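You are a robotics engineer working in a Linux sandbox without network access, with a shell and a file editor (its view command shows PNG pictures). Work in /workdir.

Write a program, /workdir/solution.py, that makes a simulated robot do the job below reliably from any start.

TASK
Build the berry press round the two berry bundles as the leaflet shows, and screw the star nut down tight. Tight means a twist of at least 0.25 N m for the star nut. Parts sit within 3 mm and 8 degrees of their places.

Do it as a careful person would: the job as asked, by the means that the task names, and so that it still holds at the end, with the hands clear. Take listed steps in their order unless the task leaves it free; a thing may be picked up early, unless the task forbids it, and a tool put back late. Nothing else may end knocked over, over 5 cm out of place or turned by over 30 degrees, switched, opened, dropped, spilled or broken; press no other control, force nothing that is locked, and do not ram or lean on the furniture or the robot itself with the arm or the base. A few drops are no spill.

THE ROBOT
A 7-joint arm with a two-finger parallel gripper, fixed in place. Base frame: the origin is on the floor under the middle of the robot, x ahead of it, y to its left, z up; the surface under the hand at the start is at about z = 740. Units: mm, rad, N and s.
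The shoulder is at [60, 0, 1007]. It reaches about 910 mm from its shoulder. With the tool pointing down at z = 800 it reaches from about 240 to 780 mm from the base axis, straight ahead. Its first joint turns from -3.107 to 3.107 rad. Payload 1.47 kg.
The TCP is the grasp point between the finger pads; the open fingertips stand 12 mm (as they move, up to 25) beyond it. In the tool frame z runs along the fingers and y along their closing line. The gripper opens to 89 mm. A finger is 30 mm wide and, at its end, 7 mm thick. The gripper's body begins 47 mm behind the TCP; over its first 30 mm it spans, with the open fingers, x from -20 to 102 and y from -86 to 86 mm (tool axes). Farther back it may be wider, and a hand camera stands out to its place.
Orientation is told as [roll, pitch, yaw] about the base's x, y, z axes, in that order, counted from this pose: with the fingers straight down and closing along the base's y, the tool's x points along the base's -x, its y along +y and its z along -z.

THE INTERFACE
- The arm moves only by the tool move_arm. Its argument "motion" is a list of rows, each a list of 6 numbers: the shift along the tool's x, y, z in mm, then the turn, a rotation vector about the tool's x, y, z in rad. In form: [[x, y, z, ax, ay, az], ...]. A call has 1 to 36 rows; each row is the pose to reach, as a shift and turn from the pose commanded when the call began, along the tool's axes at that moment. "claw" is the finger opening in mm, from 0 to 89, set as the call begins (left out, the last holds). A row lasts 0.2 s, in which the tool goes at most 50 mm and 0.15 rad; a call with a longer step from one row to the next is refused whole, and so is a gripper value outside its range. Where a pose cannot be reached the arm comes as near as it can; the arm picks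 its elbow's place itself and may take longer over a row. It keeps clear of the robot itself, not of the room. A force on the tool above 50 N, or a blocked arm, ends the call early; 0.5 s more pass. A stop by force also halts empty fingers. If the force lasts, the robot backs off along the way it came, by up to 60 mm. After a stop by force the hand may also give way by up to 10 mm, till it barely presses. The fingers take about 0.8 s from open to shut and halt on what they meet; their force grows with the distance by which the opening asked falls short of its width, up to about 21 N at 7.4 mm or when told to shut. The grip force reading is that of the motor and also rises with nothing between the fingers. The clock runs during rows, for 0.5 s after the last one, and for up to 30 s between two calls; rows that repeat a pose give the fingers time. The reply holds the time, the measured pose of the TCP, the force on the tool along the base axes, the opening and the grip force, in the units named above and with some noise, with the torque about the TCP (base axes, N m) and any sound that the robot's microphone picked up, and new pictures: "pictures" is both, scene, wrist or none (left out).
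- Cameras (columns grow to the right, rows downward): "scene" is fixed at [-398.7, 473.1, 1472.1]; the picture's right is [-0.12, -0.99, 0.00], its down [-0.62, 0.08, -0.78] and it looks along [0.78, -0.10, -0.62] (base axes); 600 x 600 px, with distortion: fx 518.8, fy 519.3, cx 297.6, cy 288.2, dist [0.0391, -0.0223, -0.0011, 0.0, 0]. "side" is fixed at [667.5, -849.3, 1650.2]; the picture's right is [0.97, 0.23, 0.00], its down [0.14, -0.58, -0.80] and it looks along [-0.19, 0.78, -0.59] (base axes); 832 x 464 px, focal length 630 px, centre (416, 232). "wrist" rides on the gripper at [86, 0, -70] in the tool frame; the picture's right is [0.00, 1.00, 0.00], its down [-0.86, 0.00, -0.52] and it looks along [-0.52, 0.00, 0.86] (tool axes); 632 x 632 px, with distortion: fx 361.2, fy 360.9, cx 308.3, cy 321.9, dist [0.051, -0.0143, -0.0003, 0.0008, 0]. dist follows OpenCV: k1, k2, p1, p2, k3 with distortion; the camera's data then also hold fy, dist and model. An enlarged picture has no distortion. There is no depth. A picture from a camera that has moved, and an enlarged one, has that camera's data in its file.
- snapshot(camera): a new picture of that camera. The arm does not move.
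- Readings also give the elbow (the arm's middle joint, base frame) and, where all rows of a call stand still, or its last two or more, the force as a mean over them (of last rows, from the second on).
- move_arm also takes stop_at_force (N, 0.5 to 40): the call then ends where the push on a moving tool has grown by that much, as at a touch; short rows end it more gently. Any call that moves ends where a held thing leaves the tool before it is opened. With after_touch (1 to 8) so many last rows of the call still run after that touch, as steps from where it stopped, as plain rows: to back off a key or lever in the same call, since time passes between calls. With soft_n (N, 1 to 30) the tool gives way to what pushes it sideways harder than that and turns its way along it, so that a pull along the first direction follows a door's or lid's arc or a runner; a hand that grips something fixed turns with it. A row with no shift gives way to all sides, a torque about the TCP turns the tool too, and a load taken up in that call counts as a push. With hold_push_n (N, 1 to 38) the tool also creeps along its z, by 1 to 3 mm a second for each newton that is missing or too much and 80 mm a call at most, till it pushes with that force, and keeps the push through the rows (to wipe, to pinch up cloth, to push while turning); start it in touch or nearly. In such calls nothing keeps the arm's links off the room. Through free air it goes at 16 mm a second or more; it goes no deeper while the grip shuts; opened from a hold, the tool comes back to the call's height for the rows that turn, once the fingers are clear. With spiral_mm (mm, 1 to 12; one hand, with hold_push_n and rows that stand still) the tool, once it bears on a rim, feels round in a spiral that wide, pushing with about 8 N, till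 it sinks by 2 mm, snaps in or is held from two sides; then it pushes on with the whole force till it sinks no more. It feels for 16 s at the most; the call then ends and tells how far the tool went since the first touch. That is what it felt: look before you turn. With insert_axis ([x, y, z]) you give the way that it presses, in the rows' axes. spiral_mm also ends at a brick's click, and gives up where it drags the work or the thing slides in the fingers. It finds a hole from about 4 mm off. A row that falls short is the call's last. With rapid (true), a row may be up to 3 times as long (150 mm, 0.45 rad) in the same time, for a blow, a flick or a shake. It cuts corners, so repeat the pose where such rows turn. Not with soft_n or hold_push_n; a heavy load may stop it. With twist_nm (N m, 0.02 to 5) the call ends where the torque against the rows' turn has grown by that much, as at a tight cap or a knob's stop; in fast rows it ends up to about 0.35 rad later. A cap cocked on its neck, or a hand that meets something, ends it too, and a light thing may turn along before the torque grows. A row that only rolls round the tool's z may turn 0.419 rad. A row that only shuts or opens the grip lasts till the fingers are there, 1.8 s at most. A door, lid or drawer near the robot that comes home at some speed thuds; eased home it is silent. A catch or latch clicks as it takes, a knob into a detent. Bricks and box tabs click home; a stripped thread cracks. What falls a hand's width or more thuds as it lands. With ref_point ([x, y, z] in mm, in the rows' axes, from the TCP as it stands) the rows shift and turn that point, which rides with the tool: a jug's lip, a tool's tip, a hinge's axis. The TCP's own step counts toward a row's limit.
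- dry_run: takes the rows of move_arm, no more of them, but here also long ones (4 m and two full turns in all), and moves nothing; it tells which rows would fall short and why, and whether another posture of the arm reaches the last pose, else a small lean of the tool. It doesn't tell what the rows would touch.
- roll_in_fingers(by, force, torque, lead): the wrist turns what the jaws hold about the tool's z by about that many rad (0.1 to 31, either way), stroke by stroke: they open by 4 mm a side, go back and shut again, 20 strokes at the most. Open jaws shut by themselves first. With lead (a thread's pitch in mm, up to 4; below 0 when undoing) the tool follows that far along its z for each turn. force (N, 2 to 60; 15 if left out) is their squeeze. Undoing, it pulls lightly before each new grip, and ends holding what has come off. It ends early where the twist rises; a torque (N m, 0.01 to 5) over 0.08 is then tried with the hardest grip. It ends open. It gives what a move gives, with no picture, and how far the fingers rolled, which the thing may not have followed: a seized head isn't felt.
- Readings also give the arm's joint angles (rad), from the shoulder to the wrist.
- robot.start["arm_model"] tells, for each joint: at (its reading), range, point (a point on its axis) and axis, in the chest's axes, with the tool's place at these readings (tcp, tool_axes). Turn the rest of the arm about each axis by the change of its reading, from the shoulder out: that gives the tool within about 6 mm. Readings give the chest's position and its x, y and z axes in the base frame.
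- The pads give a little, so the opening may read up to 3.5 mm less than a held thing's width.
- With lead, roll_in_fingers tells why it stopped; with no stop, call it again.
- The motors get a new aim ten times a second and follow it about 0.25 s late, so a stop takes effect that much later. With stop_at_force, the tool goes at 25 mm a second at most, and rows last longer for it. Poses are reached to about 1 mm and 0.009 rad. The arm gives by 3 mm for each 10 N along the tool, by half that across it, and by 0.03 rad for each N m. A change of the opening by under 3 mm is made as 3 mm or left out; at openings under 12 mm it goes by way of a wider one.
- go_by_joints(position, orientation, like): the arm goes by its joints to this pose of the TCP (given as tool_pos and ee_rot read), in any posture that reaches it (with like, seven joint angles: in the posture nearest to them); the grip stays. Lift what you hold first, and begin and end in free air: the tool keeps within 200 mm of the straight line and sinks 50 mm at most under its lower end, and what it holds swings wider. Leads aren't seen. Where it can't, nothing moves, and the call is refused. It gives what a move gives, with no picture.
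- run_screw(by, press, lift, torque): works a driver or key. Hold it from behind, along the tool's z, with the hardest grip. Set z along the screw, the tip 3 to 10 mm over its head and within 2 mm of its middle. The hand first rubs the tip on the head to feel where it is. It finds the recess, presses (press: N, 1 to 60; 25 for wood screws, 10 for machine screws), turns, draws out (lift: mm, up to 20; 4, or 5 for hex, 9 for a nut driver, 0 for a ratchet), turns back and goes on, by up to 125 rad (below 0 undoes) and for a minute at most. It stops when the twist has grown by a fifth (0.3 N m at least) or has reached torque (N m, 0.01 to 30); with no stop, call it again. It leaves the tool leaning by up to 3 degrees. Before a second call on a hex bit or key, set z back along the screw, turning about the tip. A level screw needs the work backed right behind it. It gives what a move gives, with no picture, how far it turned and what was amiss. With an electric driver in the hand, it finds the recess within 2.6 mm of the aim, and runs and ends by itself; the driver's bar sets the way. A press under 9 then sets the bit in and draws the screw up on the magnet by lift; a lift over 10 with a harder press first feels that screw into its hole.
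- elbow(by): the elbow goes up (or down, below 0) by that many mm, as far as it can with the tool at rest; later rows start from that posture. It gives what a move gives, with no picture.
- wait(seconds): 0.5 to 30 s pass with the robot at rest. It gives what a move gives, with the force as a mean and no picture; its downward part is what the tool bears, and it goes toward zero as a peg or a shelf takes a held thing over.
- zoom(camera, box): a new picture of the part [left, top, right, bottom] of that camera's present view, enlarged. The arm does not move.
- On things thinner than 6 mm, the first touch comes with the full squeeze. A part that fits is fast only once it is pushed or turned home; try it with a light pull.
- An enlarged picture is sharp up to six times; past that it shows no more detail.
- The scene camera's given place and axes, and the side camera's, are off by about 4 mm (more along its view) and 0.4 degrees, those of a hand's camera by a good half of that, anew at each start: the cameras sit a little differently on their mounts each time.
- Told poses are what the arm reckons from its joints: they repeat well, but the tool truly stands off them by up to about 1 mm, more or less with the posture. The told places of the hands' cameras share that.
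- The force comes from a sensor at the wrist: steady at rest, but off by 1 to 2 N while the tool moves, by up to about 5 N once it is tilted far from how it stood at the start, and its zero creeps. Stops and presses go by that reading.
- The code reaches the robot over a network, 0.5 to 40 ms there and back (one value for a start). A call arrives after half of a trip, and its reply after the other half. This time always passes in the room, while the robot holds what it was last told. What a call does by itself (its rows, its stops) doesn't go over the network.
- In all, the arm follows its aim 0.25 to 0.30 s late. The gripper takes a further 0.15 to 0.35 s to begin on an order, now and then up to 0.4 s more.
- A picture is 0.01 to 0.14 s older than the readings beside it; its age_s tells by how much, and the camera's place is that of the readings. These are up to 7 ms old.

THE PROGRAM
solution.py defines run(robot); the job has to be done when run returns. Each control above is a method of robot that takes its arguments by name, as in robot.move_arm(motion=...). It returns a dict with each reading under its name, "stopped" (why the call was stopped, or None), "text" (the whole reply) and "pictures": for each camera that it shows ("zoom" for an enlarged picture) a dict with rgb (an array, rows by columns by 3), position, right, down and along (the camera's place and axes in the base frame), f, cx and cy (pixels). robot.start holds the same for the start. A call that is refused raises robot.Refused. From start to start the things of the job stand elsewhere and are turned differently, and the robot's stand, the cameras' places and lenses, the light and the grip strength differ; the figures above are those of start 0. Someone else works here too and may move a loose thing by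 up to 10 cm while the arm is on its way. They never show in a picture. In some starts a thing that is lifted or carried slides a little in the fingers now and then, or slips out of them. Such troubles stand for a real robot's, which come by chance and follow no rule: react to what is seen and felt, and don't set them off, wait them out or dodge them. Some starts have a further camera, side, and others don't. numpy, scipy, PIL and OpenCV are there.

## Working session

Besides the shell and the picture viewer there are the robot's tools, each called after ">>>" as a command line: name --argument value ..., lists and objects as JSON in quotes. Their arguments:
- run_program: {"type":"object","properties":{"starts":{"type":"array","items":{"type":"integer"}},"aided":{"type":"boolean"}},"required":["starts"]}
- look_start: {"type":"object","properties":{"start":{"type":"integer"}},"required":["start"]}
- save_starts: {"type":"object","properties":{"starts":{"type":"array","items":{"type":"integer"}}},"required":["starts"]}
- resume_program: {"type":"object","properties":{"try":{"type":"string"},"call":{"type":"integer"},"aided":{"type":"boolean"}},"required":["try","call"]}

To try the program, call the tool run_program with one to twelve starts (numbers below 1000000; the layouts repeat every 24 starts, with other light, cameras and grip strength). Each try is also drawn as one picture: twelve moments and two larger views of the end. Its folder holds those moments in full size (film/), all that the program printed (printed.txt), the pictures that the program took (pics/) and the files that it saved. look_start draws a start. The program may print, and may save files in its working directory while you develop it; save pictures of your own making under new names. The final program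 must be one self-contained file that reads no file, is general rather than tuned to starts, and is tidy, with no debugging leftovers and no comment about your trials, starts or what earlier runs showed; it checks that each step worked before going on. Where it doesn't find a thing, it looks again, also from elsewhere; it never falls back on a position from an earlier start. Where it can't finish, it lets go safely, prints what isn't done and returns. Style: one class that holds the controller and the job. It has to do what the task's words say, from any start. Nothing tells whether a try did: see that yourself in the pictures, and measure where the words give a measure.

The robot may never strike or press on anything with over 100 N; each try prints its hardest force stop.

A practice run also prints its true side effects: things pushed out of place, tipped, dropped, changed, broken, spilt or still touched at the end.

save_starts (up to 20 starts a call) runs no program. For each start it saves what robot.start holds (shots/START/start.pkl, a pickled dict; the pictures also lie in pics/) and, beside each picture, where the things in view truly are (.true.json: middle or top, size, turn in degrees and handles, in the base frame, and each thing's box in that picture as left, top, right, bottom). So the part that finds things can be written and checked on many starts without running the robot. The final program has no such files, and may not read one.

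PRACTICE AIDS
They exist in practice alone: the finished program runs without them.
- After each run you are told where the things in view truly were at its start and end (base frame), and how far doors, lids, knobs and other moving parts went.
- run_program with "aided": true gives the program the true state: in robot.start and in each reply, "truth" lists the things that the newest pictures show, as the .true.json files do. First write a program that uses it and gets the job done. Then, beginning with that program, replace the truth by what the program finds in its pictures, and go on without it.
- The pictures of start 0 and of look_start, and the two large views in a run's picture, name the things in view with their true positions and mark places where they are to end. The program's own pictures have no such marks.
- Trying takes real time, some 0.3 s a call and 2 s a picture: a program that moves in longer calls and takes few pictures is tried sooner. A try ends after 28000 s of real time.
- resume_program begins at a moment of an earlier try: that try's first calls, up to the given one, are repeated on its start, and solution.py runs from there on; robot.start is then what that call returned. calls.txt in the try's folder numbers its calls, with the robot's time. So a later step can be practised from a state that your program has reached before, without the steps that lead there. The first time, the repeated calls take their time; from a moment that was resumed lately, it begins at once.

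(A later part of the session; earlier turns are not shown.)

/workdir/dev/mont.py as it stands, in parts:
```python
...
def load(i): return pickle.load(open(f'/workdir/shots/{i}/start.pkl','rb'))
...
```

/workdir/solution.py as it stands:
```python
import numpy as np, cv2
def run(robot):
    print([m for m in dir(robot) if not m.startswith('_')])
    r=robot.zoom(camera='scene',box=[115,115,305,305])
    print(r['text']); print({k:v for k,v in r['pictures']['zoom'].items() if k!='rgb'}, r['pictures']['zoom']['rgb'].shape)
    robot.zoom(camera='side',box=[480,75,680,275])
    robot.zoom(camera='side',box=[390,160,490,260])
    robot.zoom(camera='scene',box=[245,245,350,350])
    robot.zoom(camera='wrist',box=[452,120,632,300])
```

View /workdir/dev/m_b.png

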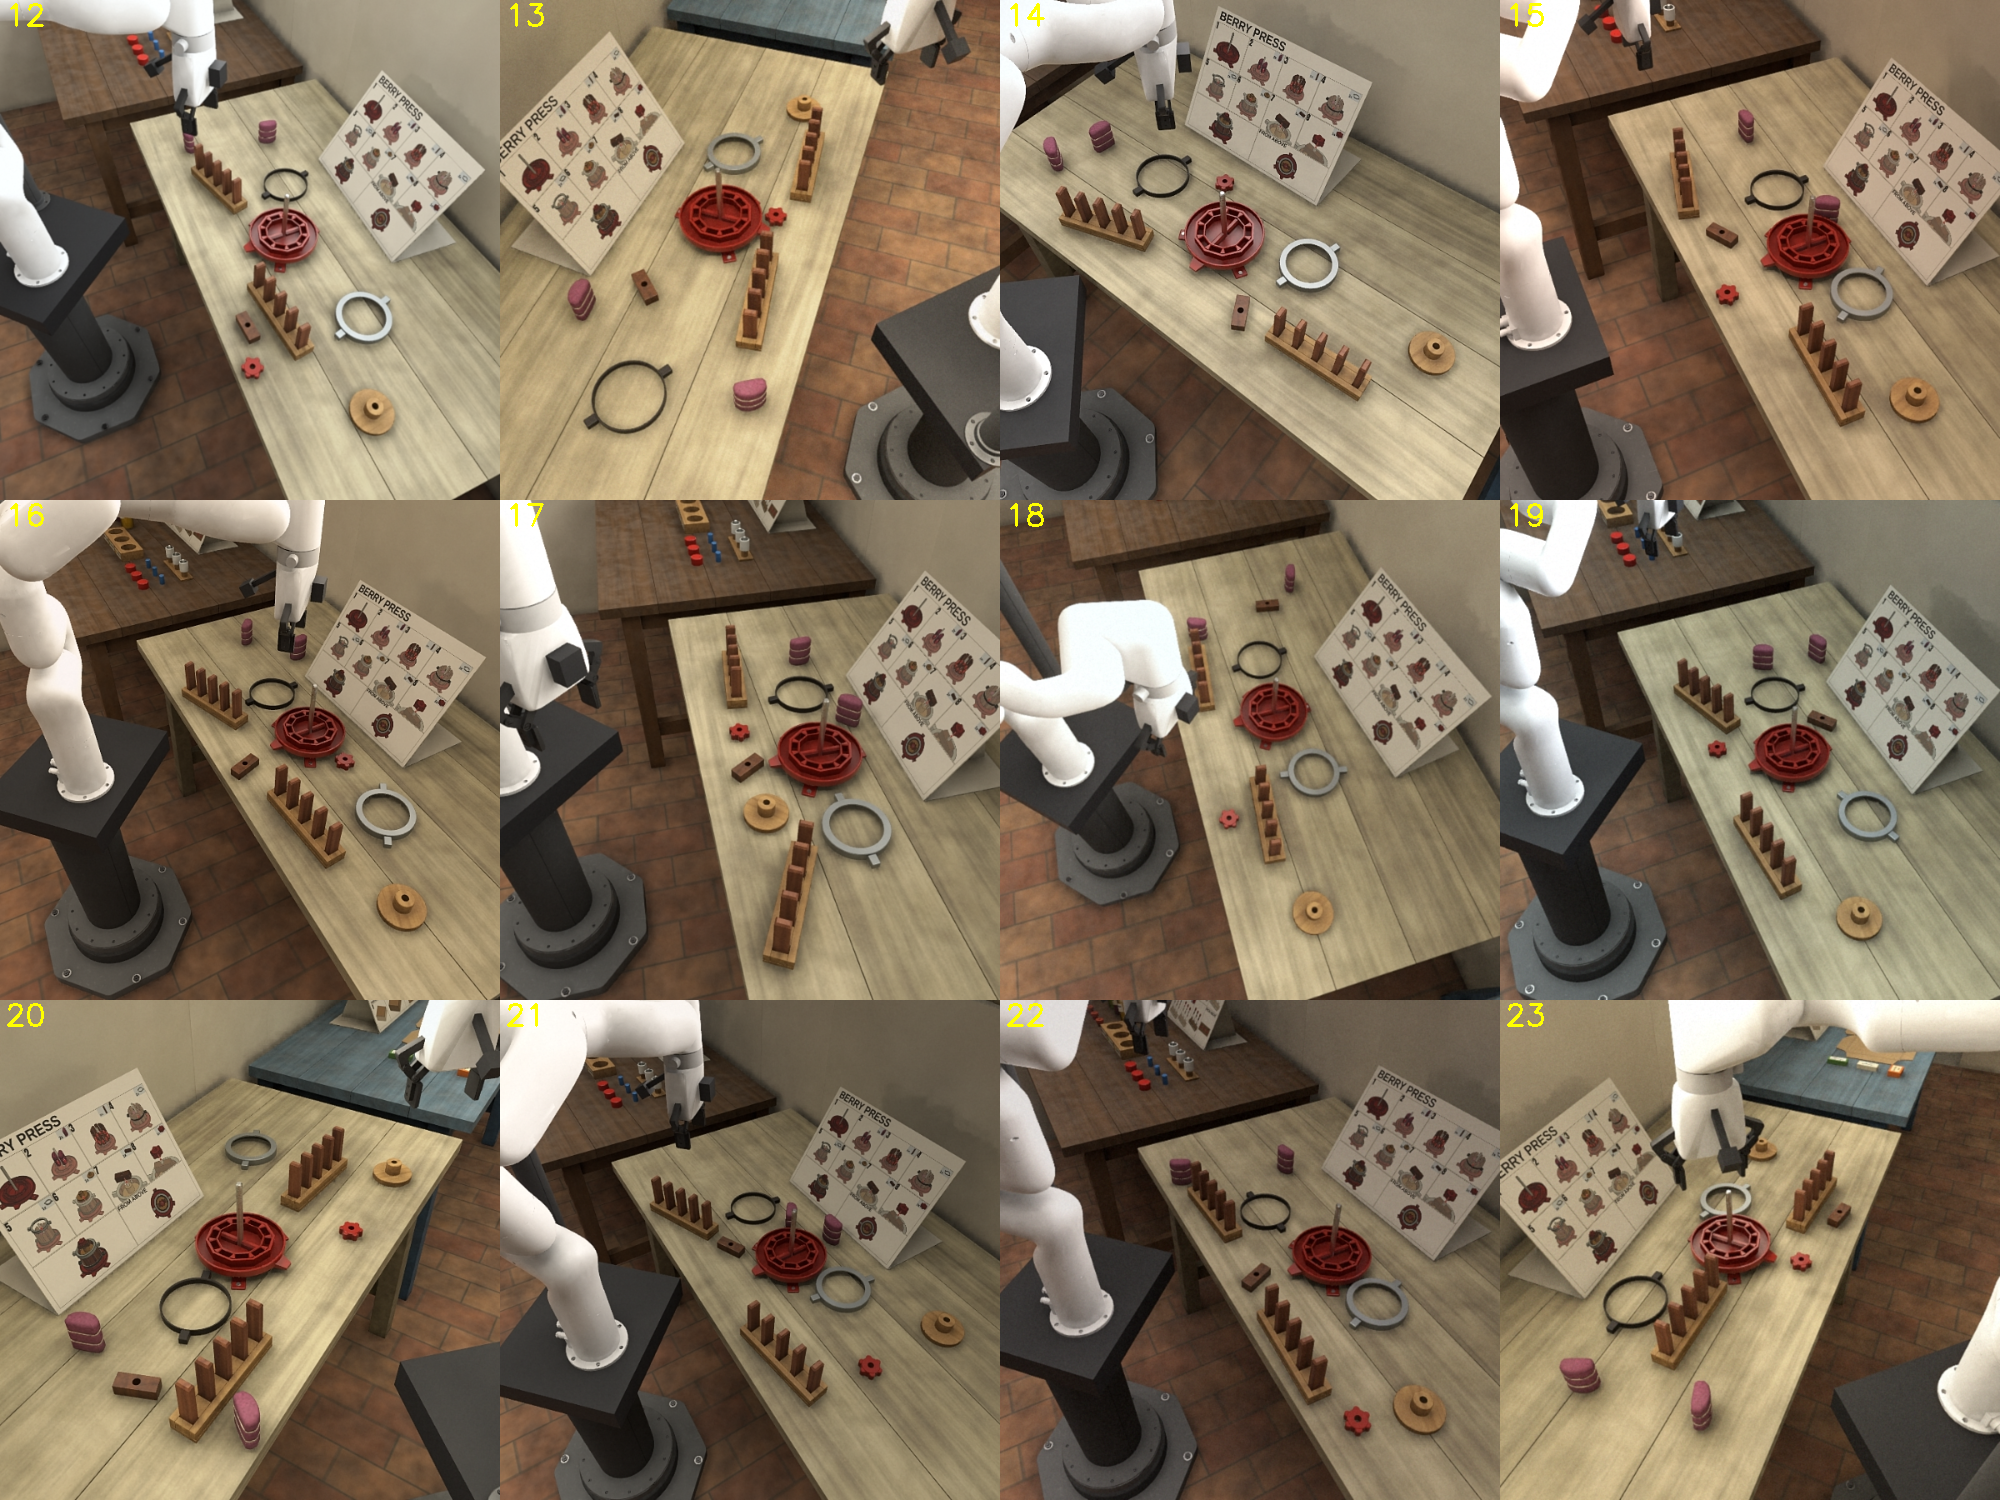

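View /workdir/runs/003_start0/pics/002_zoom.png

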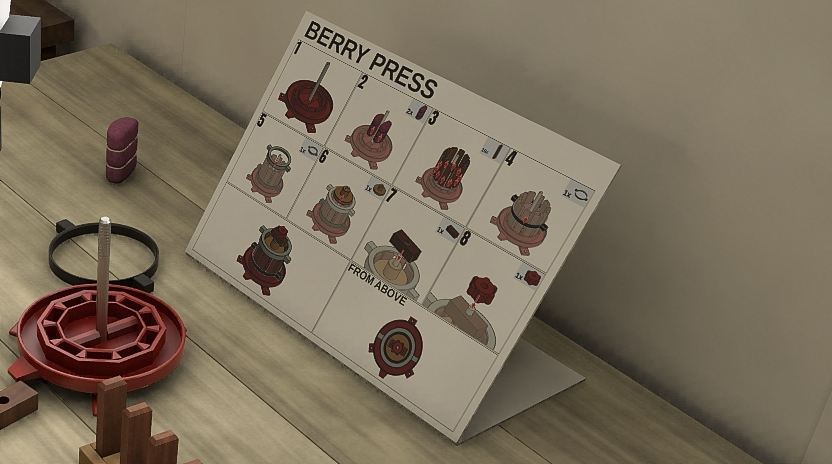

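View /workdir/runs/003_start0/pics/005_zoom.png

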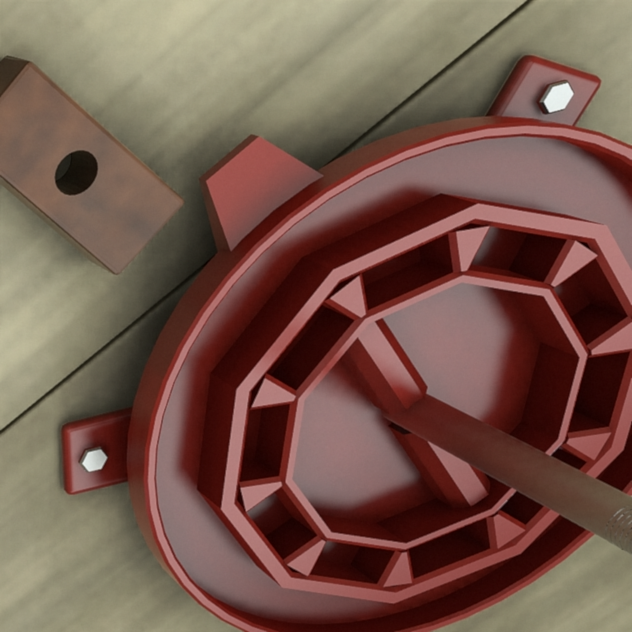

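View /workdir/runs/003_start0/film.png

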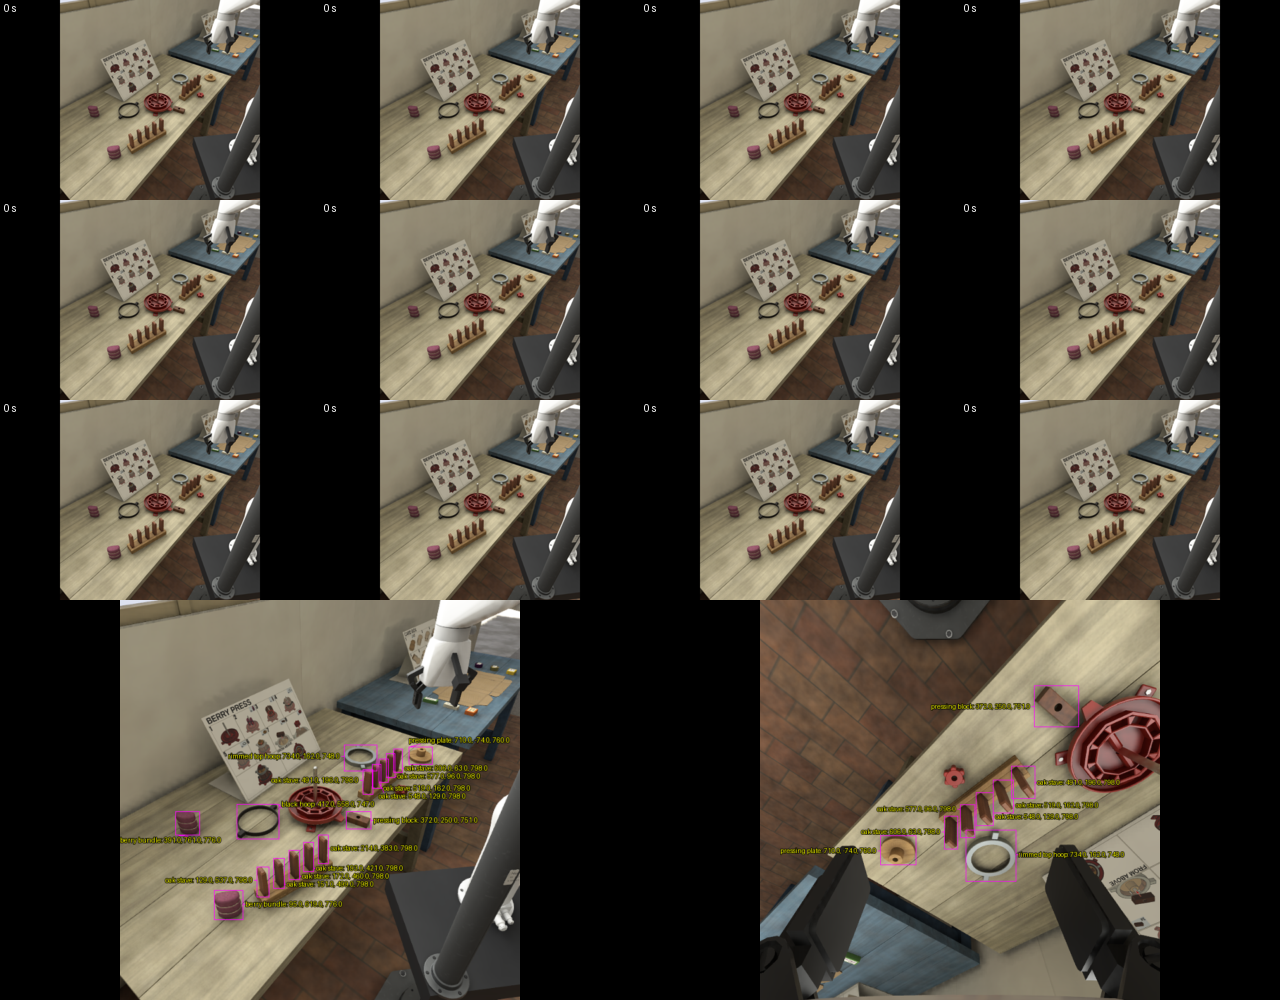

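```bash
cd /workdir; cat > dev/base.py <<'E'
import numpy as np, cv2, pickle
from scipy.spatial.transform import Rotation as Rot
R0=np.diag([-1.,1.,-1.])
def rot_of(rpy): return Rot.from_euler('xyz',rpy).as_matrix()@R0
def down(yaw,pitch=0,roll=0): return rot_of([roll,pitch,yaw])
class Arm:
    def __init__(s,robot):
        s.r=robot; s.last=robot.start
        s.p=np.array(robot.start['tool_pos'],float); s.R=rot_of(robot.start['ee_rot'])
        s.log=[]
    def go(s,p,R=None,step=45,astep=0.14,hold=0,**kw):
        p=np.array(p,float); R=s.R if R is None else R
        while True:
            d=s.R.T@(p-s.p); rv=Rot.from_matrix(s.R.T@R).as_rotvec()
            n=max(1,int(np.ceil(max(np.linalg.norm(d)/step,np.linalg.norm(rv)/astep))))
            m=min(n,36-hold)
            rows=[list(np.r_[d,rv]*k/n) for k in range(1,m+1)]
            rows+= [rows[-1]]*hold
            s.last=s.r.move_arm(motion=[[float(v) for v in r] for r in rows],**kw)
            s.p=s.p+s.R@d*m/n; s.R=s.R@Rot.from_rotvec(rv*m/n).as_matrix()
            if s.last['stopped']:
                print('STOP',s.last['text']); s.p=np.array(s.last['tool_pos'],float); s.R=rot_of(s.last['ee_rot']); return s.last
            if m==n: return s.last
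    def snap(s,tag,cam='wrist'):
        r=s.r.snapshot(camera=cam); p=r['pictures'][cam]; s.log.append((tag,p,s.last['tool_pos'],s.last['ee_rot'])); return p
    def zoom(s,tag,box,cam='wrist'):
        r=s.r.zoom(camera=cam,box=[int(v) for v in box]); p=r['pictures']['zoom']; s.log.append((tag,p,s.last['tool_pos'],s.last['ee_rot'])); return p
    def zoom_at(s,tag,P,half_mm):
        C=s.p+s.R@np.array([86,0,-70.]); ax=np.array([[0,1,0],[-.8563,0,-.5164],[-.5164,0,.8563]])@s.R.T
        q=ax@(np.array(P)-C); u=308+361*q[0]/q[2]; v=322+361*q[1]/q[2]; h=int(max(53,min(315,half_mm*361/q[2])))
        u=int(np.clip(u,h,632-h)); v=int(np.clip(v,h,632-h))
        return s.zoom(tag,[u-h,v-h,u+h,v+h])
    def save(s): pickle.dump(s.log,open('log.pkl','wb'))
E
cat > dev/e1.py <<'E'
def run(robot):
    a=Arm(robot)
    print(robot.start.get('truth'))
    y=np.radians(35)
    a.go([520,385,1080],down(y,-0.35))
    print(a.last['text'])
    a.snap('leaf')
    for b in ([100,150,320,370],[300,150,520,370],[100,300,320,520],[300,300,520,520]): a.zoom('leaf',b)
    a.go([560,415,1000],down(y,-0.35))
    print(a.last['text'])
    a.snap('leaf')
    a.save()
E
cat dev/base.py dev/e1.py > solution.py
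```

```text
(no output)
```

>>> run_program --starts '[0]' --aided true

```text
start 0: the program ran to its end; ended at 4 s after 8 calls; force stops 0; side effects: none; picture: runs/004_start0/film.png
truly, at the start (base frame, mm): berry bundle middle [391.0, 761.0, 776.0], turned 166.0 degrees; berry bundle middle [95.0, 619.0, 776.0], turned -177.0 degrees; oak stave middle [129.0, 537.0, 798.0], turned -61.0 degrees; oak stave middle [151.0, 499.0, 798.0], turned -61.0 degrees; oak stave middle [172.0, 460.0, 798.0], turned -61.0 degrees; oak stave middle [193.0, 421.0, 798.0], turned -61.0 degrees; oak stave middle [214.0, 383.0, 798.0], turned -61.0 degrees; oak stave middle [491.0, 196.0, 798.0], turned -49.0 degrees; oak stave middle [519.0, 162.0, 798.0], turned -49.0 degrees; oak stave middle [548.0, 129.0, 798.0], turned -49.0 degrees; oak stave middle [577.0, 96.0, 798.0], turned -49.0 degrees; oak stave middle [606.0, 63.0, 798.0], turned -49.0 degrees; black hoop middle [412.0, 558.0, 747.0], turned -41.0 degrees; rimmed top hoop middle [734.0, 162.0, 748.0], turned 175.0 degrees; pressing plate middle [710.0, -74.0, 760.0], turned 98.0 degrees; pressing block middle [372.0, 250.0, 751.0], turned 55.0 degrees
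truly, at the end (base frame, mm): berry bundle middle [391.0, 761.0, 776.0], turned 166.0 degrees; berry bundle middle [95.0, 619.0, 776.0], turned -177.0 degrees; oak stave middle [129.0, 537.0, 798.0], turned -61.0 degrees; oak stave middle [151.0, 499.0, 798.0], turned -61.0 degrees; oak stave middle [172.0, 460.0, 798.0], turned -61.0 degrees; oak stave middle [193.0, 421.0, 798.0], turned -61.0 degrees; oak stave middle [214.0, 383.0, 798.0], turned -61.0 degrees; oak stave middle [491.0, 196.0, 798.0], turned -49.0 degrees; oak stave middle [519.0, 162.0, 798.0], turned -49.0 degrees; oak stave middle [548.0, 129.0, 798.0], turned -49.0 degrees; oak stave middle [577.0, 96.0, 798.0], turned -49.0 degrees; oak stave middle [606.0, 63.0, 798.0], turned -49.0 degrees; black hoop middle [412.0, 558.0, 747.0], turned -41.0 degrees; rimmed top hoop middle [734.0, 162.0, 748.0], turned 175.0 degrees; pressing plate middle [710.0, -74.0, 760.0], turned 98.0 degrees; pressing block middle [372.0, 250.0, 751.0], turned 55.0 degrees
stave', 'centre': [172.0, 460.0, 798.0], 'size': [12.0, 24.0, 100.0], 'yaw': -61.0, 'tilt': 0, 'foot_top_z': [748.0, 848.0]}, {'name': 'oak stave', 'centre': [193.0, 421.0, 798.0], 'size': [12.0, 24.0, 100.0], 'yaw': -61.0, 'tilt': 0, 'foot_top_z': [748.0, 848.0]}, {'name': 'oak stave', 'centre': [214.0, 383.0, 798.0], 'size': [12.0, 24.0, 100.0], 'yaw': -61.0, 'tilt': 0, 'foot_top_z': [748.0, 848.0]}, {'name': 'oak stave', 'centre': [491.0, 196.0, 798.0], 'size': [12.0, 24.0, 100.0], 'yaw': -49.0, 'tilt': 0, 'foot_top_z': [748.0, 848.0]}, {'name': 'oak stave', 'centre': [519.0, 162.0, 798.0], 'size': [12.0, 24.0, 100.0], 'yaw': -49.0, 'tilt': 0, 'foot_top_z': [748.0, 848.0]}, {'name': 'oak stave', 'centre': [548.0, 129.0, 798.0], 'size': [12.0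, 24.0, 100.0], 'yaw': -49.0, 'tilt': 0, 'foot_top_z': [748.0, 848.0]}, {'name': 'oak stave', 'centre': [577.0, 96.0, 798.0], 'size': [12.0, 24.0, 100.0], 'yaw': -49.0, 'tilt': 0, 'foot_top_z': [748.0, 848.0]}, {'name': 'oak stave', 'centre': [606.0, 63.0, 798.0], 'size': [12.0, 24.0, 100.0], 'yaw': -49.0, 'tilt': 0, 'foot_top_z': [748.0, 848.0]}, {'name': 'black hoop', 'centre': [412.0, 558.0, 747.0], 'size': [168.0, 127.0, 14.0], 'yaw': -41.0, 'tilt': 0, 'foot_top_z': [740.0, 754.0]}, {'name': 'rimmed top hoop', 'centre': [734.0, 162.0, 748.0], 'size': [168.0, 127.0, 17.0], 'yaw': 175.0, 'tilt': 0, 'foot_top_z': [740.0, 757.0]}, {'name': 'pressing plate', 'centre': [710.0, -74.0, 760.0], 'size': [87.0, 87.0, 40.0], 'yaw': 98.0, 'tilt': 0, 'foot_top_z': [740.0, 780.0]}, {'name': 'pressing block', 'centre': [372.0, 250.0, 751.0], 'size': [70.0, 28.0, 22.0], 'yaw': 55.0, 'tilt': 0, 'foot_top_z': [740.0, 762.0]}]
time: 2.6
tool_pos: [520.9, 384.8, 1080.2]
ee_rot: [0.003, -0.347, 0.609]
ft_force: [0.4, 0.4, -0.6]
moment: [-0.03, 0.03, -0.01]
opening: 88.8
grasp_force: 0.1
joint angles: [0.942, 0.148, -0.258, 1.656, 0.016, 0.995, -3.063]
elbow: [126.1, 67.9, 1289.2]
joints allow a turn about the tool's z of: [6.109, 0.0]
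chest position: [0.1, 0.2, 1007.1]
chest axes: [[1.0, 0.0, 0.0], [0.0, 1.0, 0.0], [0.0, 0.0, 1.0]]
time: 4.2
tool_pos: [560.1, 414.5, 999.7]
ee_rot: [0.005, -0.347, 0.608]
ft_force: [0.5, 0.2, -0.4]
moment: [-0.02, 0.06, 0.02]
opening: 88.8
grasp_force: 0.0
joint angles: [0.798, 0.346, -0.115, 1.618, 0.021, 0.833, -3.067]
elbow: [168.0, 102.2, 1265.0]
joints allow a turn about the tool's z of: [6.283, 0.0]
chest position: [0.1, 0.2, 1007.1]
chest axes: [[1.0, 0.0, 0.0], [0.0, 1.0, 0.0], [0.0, 0.0, 1.0]]
```

```bash
cd /workdir; ls runs/004_start0 runs/004_start0/pics; cat > dev/tile.py <<'E'
import sys,cv2,numpy as np
out=sys.argv[1]; cols=int(sys.argv[2]); size=int(sys.argv[3]); ims=[]
for f in sys.argv[4:]:
    im=cv2.imread(f); h,w=im.shape[:2]; k=size/max(h,w)
    im=cv2.resize(im,(int(w*k),int(h*k)),interpolation=cv2.INTER_AREA if k<1 else cv2.INTER_CUBIC)
    c=np.zeros((size,size,3),np.uint8); c[:im.shape[0],:im.shape[1]]=im
    cv2.putText(c,f.split('/')[-1][:24],(4,16),0,0.5,(0,255,255),1); ims.append(c)
while len(ims)%cols: ims.append(np.zeros((size,size,3),np.uint8))
cv2.imwrite(out,np.vstack([np.hstack(ims[k:k+cols]) for k in range(0,len(ims),cols)]))
E
python3 dev/tile.py dev/t.png 3 632 runs/004_start0/pics/00[1-9]*.png
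```

```text
runs/004_start0:
calls.txt
film
film.png
log.pkl
pics
printed.txt
solution.py

runs/004_start0/pics:
000_scene.json
000_scene.png
000_side.json
000_side.png
000_wrist.json
000_wrist.png
002_wrist.json
002_wrist.png
003_zoom.json
003_zoom.png
004_zoom.json
004_zoom.png
005_zoom.json
005_zoom.png
006_zoom.json
006_zoom.png
008_wrist.json
008_wrist.png
```

View /workdir/dev/t.png

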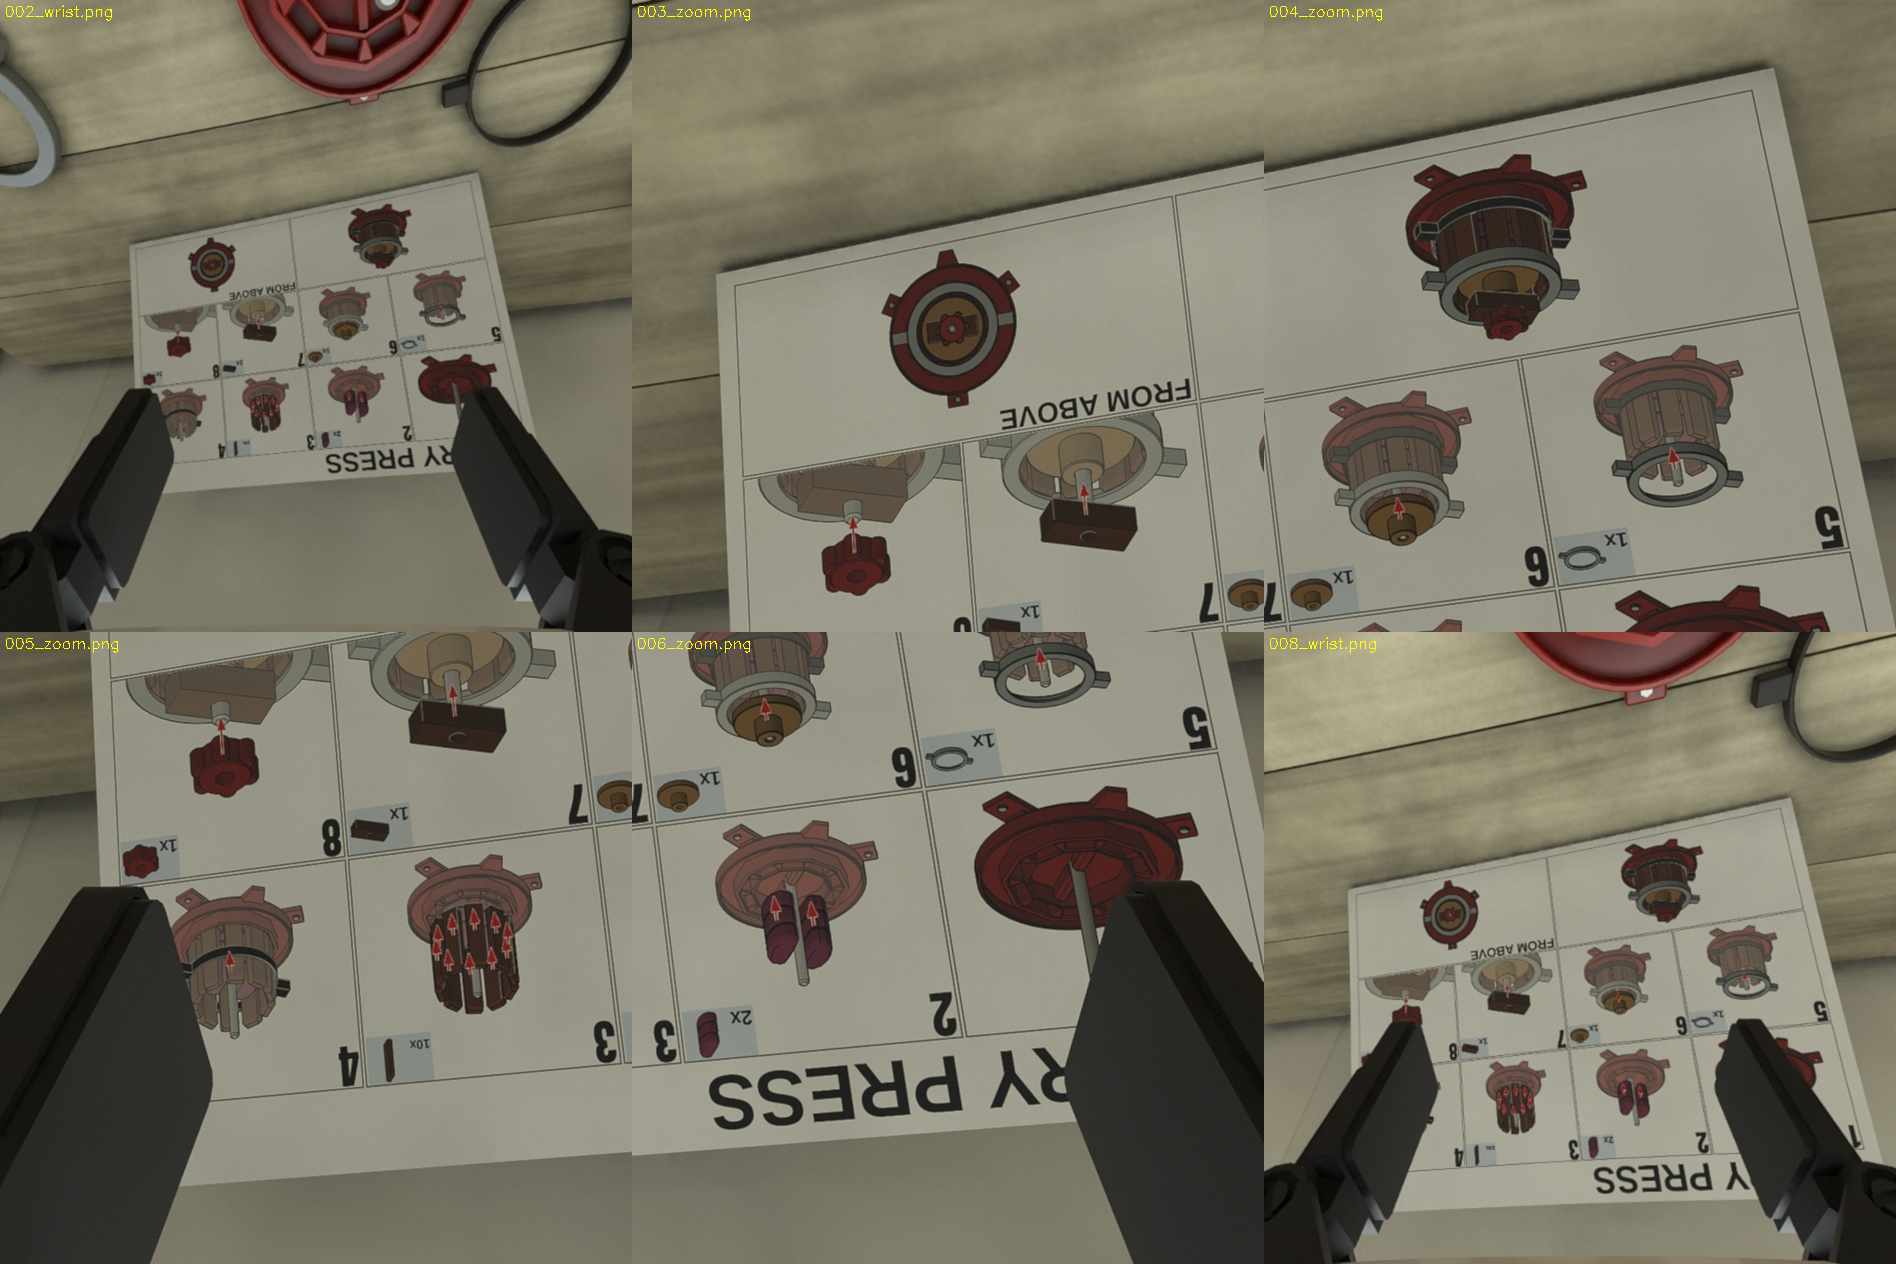

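```bash
cd /workdir; cat > dev/e1.py <<'E'
def run(robot):
    a=Arm(robot)
    y=np.radians(35)
    a.go([560,415,1000],down(y,-0.35))
    for u,v in ((400,255),(187,283),(478,333),(352,350),(243,357),(365,455),(252,465)): a.zoom('leaf',[u-55,v-55,u+55,v+55])
    a.go([590,335,1010],down(y,-0.45))
    a.snap('leaf')
    a.zoom('leaf',[200,350,380,530])
    a.zoom('leaf',[200,250,380,430])
    a.go([480,360,1050],down(0))
    a.snap('base')
    a.save()
E
cat dev/base.py dev/e1.py > solution.py
```

```text
(no output)
```

>>> run_program --starts '[0]'

```text
start 0: the program ran to its end; ended at 7 s after 14 calls; force stops 0; side effects: none; picture: runs/005_start0/film.png
truly, at the start (base frame, mm): berry bundle middle [391.0, 761.0, 776.0], turned 166.0 degrees; berry bundle middle [95.0, 619.0, 776.0], turned -177.0 degrees; oak stave middle [129.0, 537.0, 798.0], turned -61.0 degrees; oak stave middle [151.0, 499.0, 798.0], turned -61.0 degrees; oak stave middle [172.0, 460.0, 798.0], turned -61.0 degrees; oak stave middle [193.0, 421.0, 798.0], turned -61.0 degrees; oak stave middle [214.0, 383.0, 798.0], turned -61.0 degrees; oak stave middle [491.0, 196.0, 798.0], turned -49.0 degrees; oak stave middle [519.0, 162.0, 798.0], turned -49.0 degrees; oak stave middle [548.0, 129.0, 798.0], turned -49.0 degrees; oak stave middle [577.0, 96.0, 798.0], turned -49.0 degrees; oak stave middle [606.0, 63.0, 798.0], turned -49.0 degrees; black hoop middle [412.0, 558.0, 747.0], turned -41.0 degrees; rimmed top hoop middle [734.0, 162.0, 748.0], turned 175.0 degrees; pressing plate middle [710.0, -74.0, 760.0], turned 98.0 degrees; pressing block middle [372.0, 250.0, 751.0], turned 55.0 degrees
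truly, at the end (base frame, mm): berry bundle middle [391.0, 761.0, 776.0], turned 166.0 degrees; berry bundle middle [95.0, 619.0, 776.0], turned -177.0 degrees; oak stave middle [129.0, 537.0, 798.0], turned -61.0 degrees; oak stave middle [151.0, 499.0, 798.0], turned -61.0 degrees; oak stave middle [172.0, 460.0, 798.0], turned -61.0 degrees; oak stave middle [193.0, 421.0, 798.0], turned -61.0 degrees; oak stave middle [214.0, 383.0, 798.0], turned -61.0 degrees; oak stave middle [491.0, 196.0, 798.0], turned -49.0 degrees; oak stave middle [519.0, 162.0, 798.0], turned -49.0 degrees; oak stave middle [548.0, 129.0, 798.0], turned -49.0 degrees; oak stave middle [577.0, 96.0, 798.0], turned -49.0 degrees; oak stave middle [606.0, 63.0, 798.0], turned -49.0 degrees; black hoop middle [412.0, 558.0, 747.0], turned -41.0 degrees; rimmed top hoop middle [734.0, 162.0, 748.0], turned 175.0 degrees; pressing plate middle [710.0, -74.0, 760.0], turned 98.0 degrees; pressing block middle [372.0, 250.0, 751.0], turned 55.0 degrees
```

```bash
cd /workdir; python3 - <<'E'
import pickle,cv2,numpy as np
L=pickle.load(open('runs/005_start0/log.pkl','rb'))
ims=[p['rgb'][::-1,::-1,::-1] for t,p,_,_ in L]
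ims=[np.clip(i*1.5,0,255).astype(np.uint8) for i in ims]
cv2.imwrite('dev/t.png',np.vstack([np.hstack(ims[0:3]),np.hstack(ims[3:6])]))
cv2.imwrite('dev/t2.png',np.vstack([np.hstack(ims[6:9]),np.hstack(ims[8:11])]))
E
```

```text
(no output)
```

View /workdir/dev/t.png

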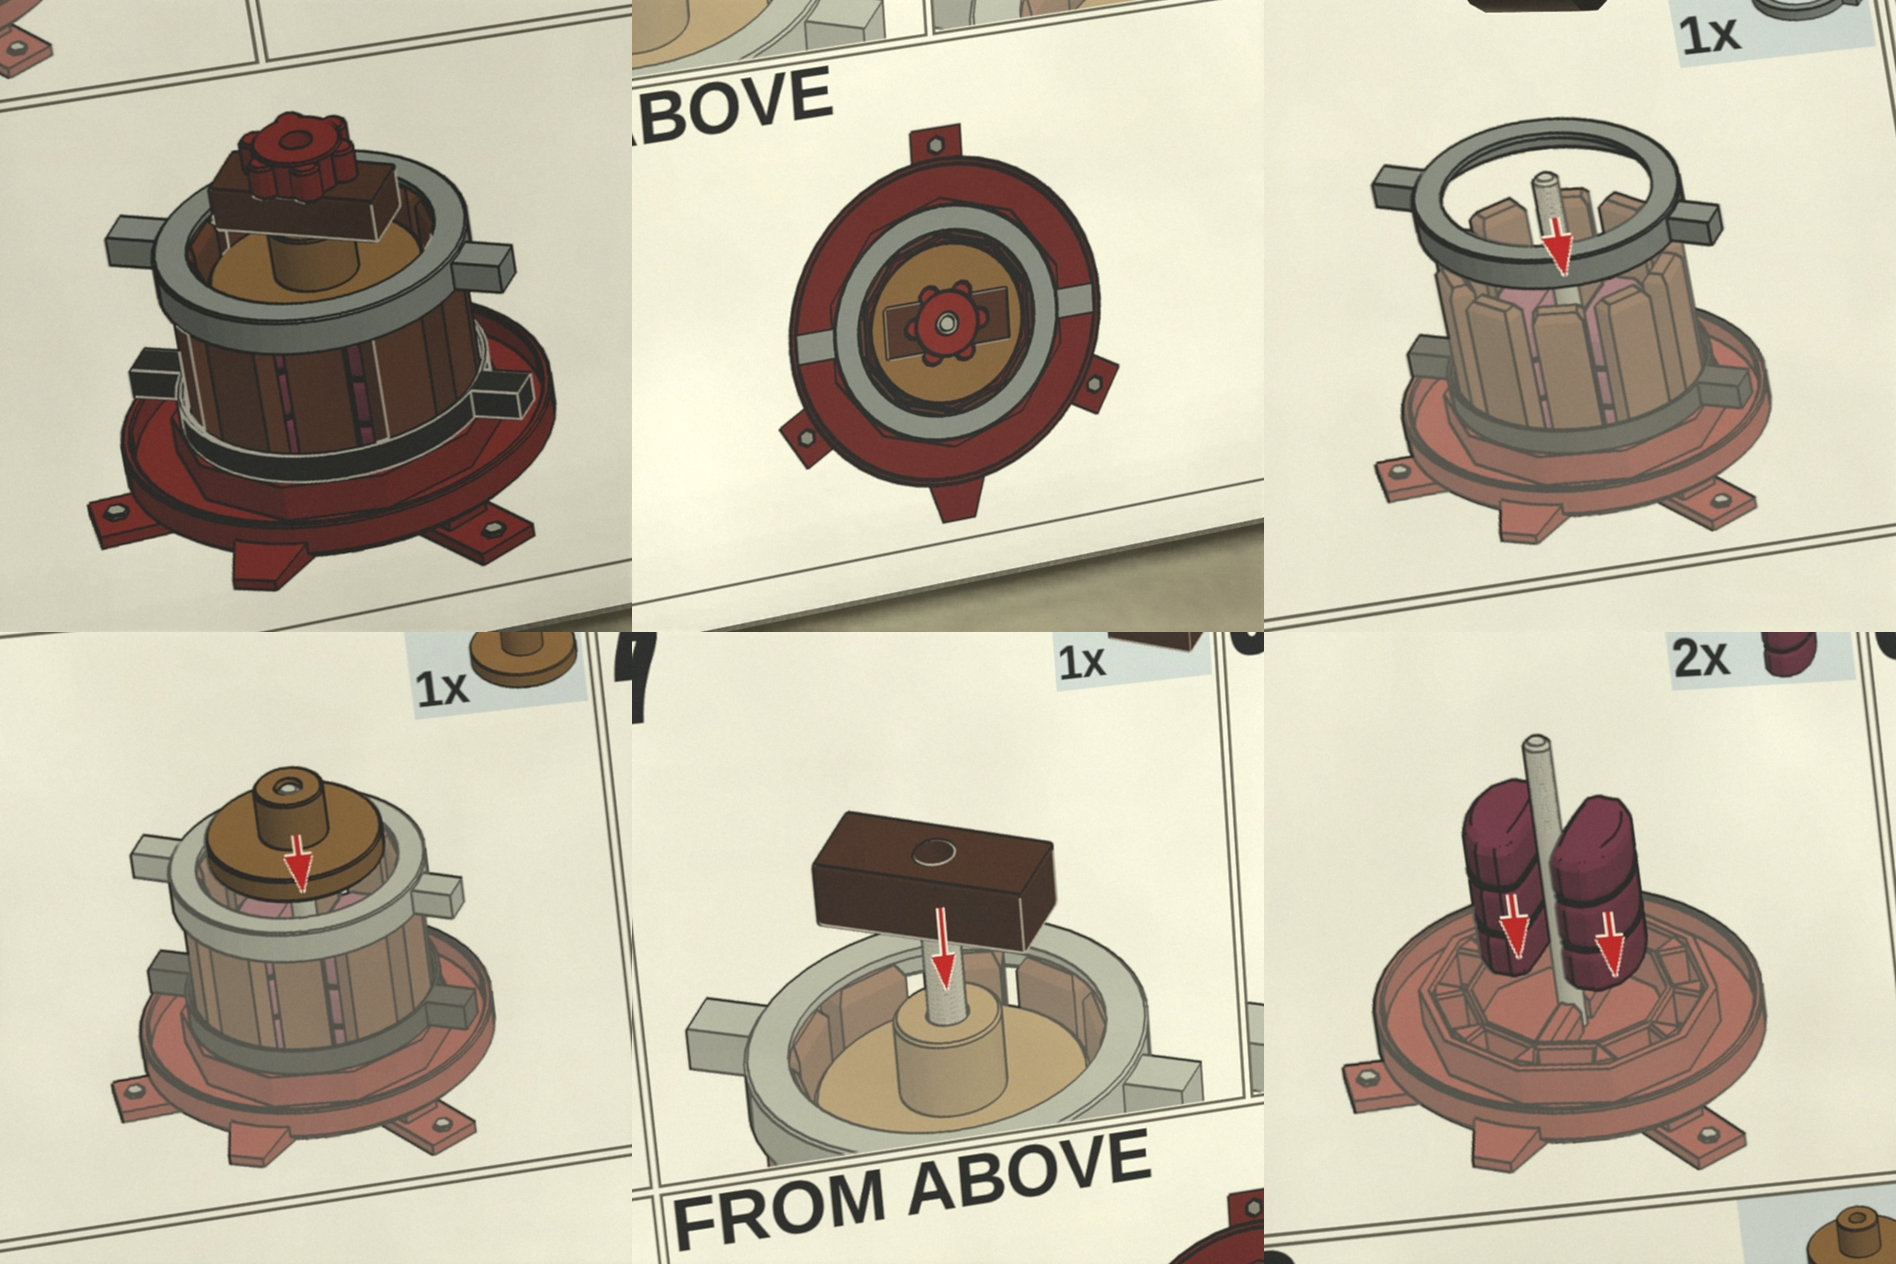

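View /workdir/dev/t2.png

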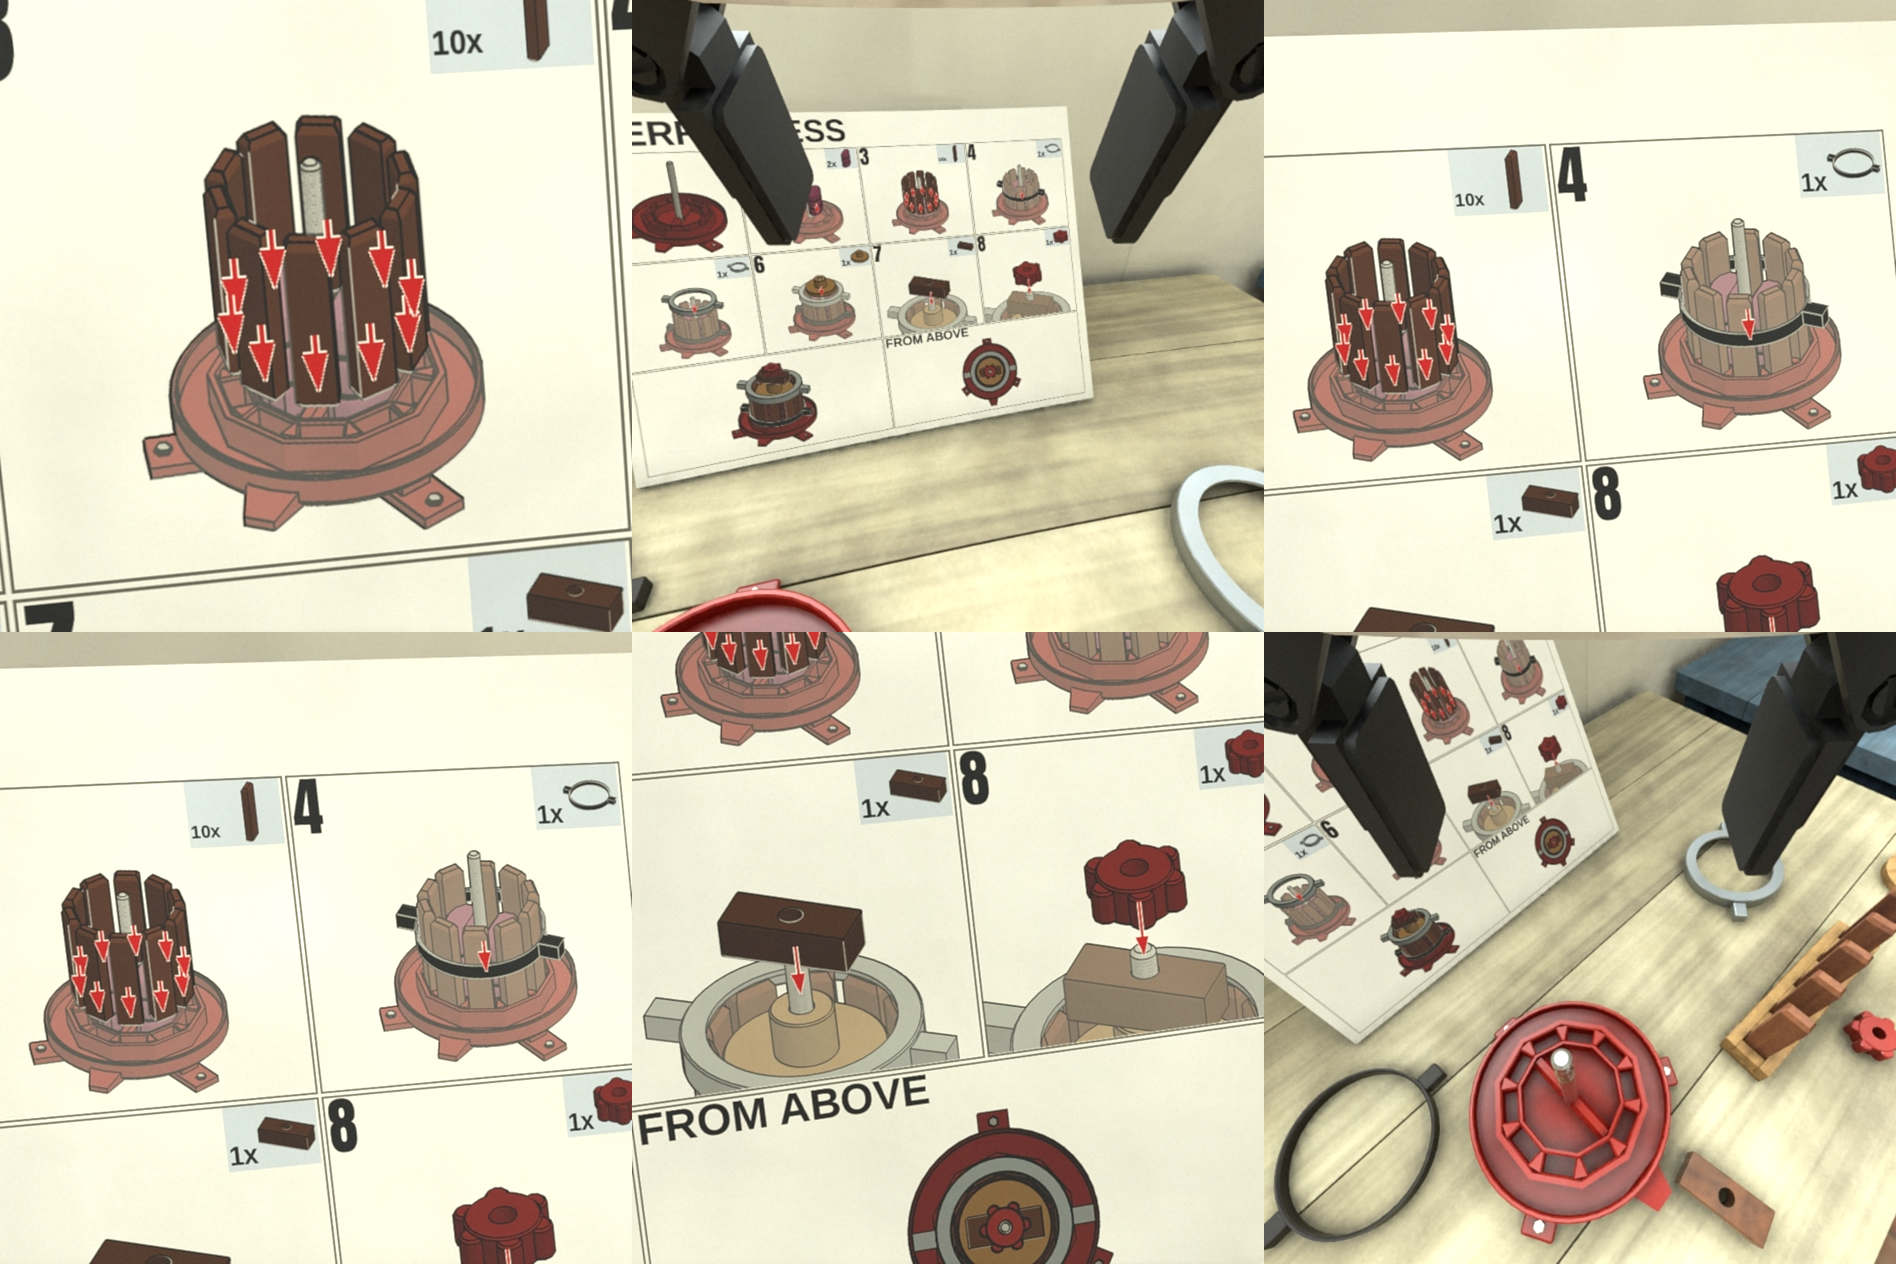

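```bash
cd /workdir; cat > dev/geo.py <<'E'
import numpy as np, cv2, pickle
def axes(p): return np.array([p['right'],p['down'],p['along']],float)
def project(p,P):
    q=(np.asarray(P,float)-p['position'])@axes(p).T
    x=q[...,0]/q[...,2]; y=q[...,1]/q[...,2]
    if 'dist' in p:
        k1,k2,p1,p2,k3=p['dist']; r2=x*x+y*y; k=1+k1*r2+k2*r2*r2+k3*r2**3
        x,y=x*k+2*p1*x*y+p2*(r2+2*x*x), y*k+p1*(r2+2*y*y)+2*p2*x*y
    return np.stack([p['f']*x+p['cx'],p.get('fy',p['f'])*y+p['cy']],-1)
def ray(p,uv):
    uv=np.asarray(uv,float); x=(uv[...,0]-p['cx'])/p['f']; y=(uv[...,1]-p['cy'])/p.get('fy',p['f'])
    if 'dist' in p:
        k1,k2,p1,p2,k3=p['dist']; x0,y0=x,y
        for _ in range(8):
            r2=x*x+y*y; k=1+k1*r2+k2*r2*r2+k3*r2**3
            x,y=(x0-2*p1*x*y-p2*(r2+2*x*x))/k,(y0-p1*(r2+2*y*y)-2*p2*x*y)/k
    return np.stack([x,y,np.ones_like(x)],-1)@axes(p)
def onz(p,uv,z):
    d=ray(p,uv); return p['position']+d*((z-p['position'][2])/d[...,2])[...,None]
def ortho(p,c,z,half,res,yaw=0):
    g=np.arange(-half,half,res); X,Y=np.meshgrid(g,-g)
    cs,sn=np.cos(yaw),np.sin(yaw)
    P=np.stack([c[0]+cs*X-sn*Y,c[1]+sn*X+cs*Y,np.full_like(X,z,dtype=float)],-1)
    uv=project(p,P).astype(np.float32)
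    return cv2.remap(p['rgb'],uv[...,0],uv[...,1],cv2.INTER_LINEAR)
E
python3 - <<'E'
import sys; sys.path.insert(0,'dev')
from geo import *
L=pickle.load(open('runs/005_start0/log.pkl','rb'))
p=L[-1][1]
print(onz(p,[631-(1569-1264),631-(1105-632)],775), onz(p,[631-(1872-1264),631-(1035-632)],755))
s=pickle.load(open('shots/0/start.pkl','rb'))
print(onz(s['pictures']['wrist'],[306,281],755))
E
```

```text
[435.80915992 376.15651291 775.        ] [505.30061572  75.43249159 755.        ]
[504.63419551  72.00532901 755.        ]
```

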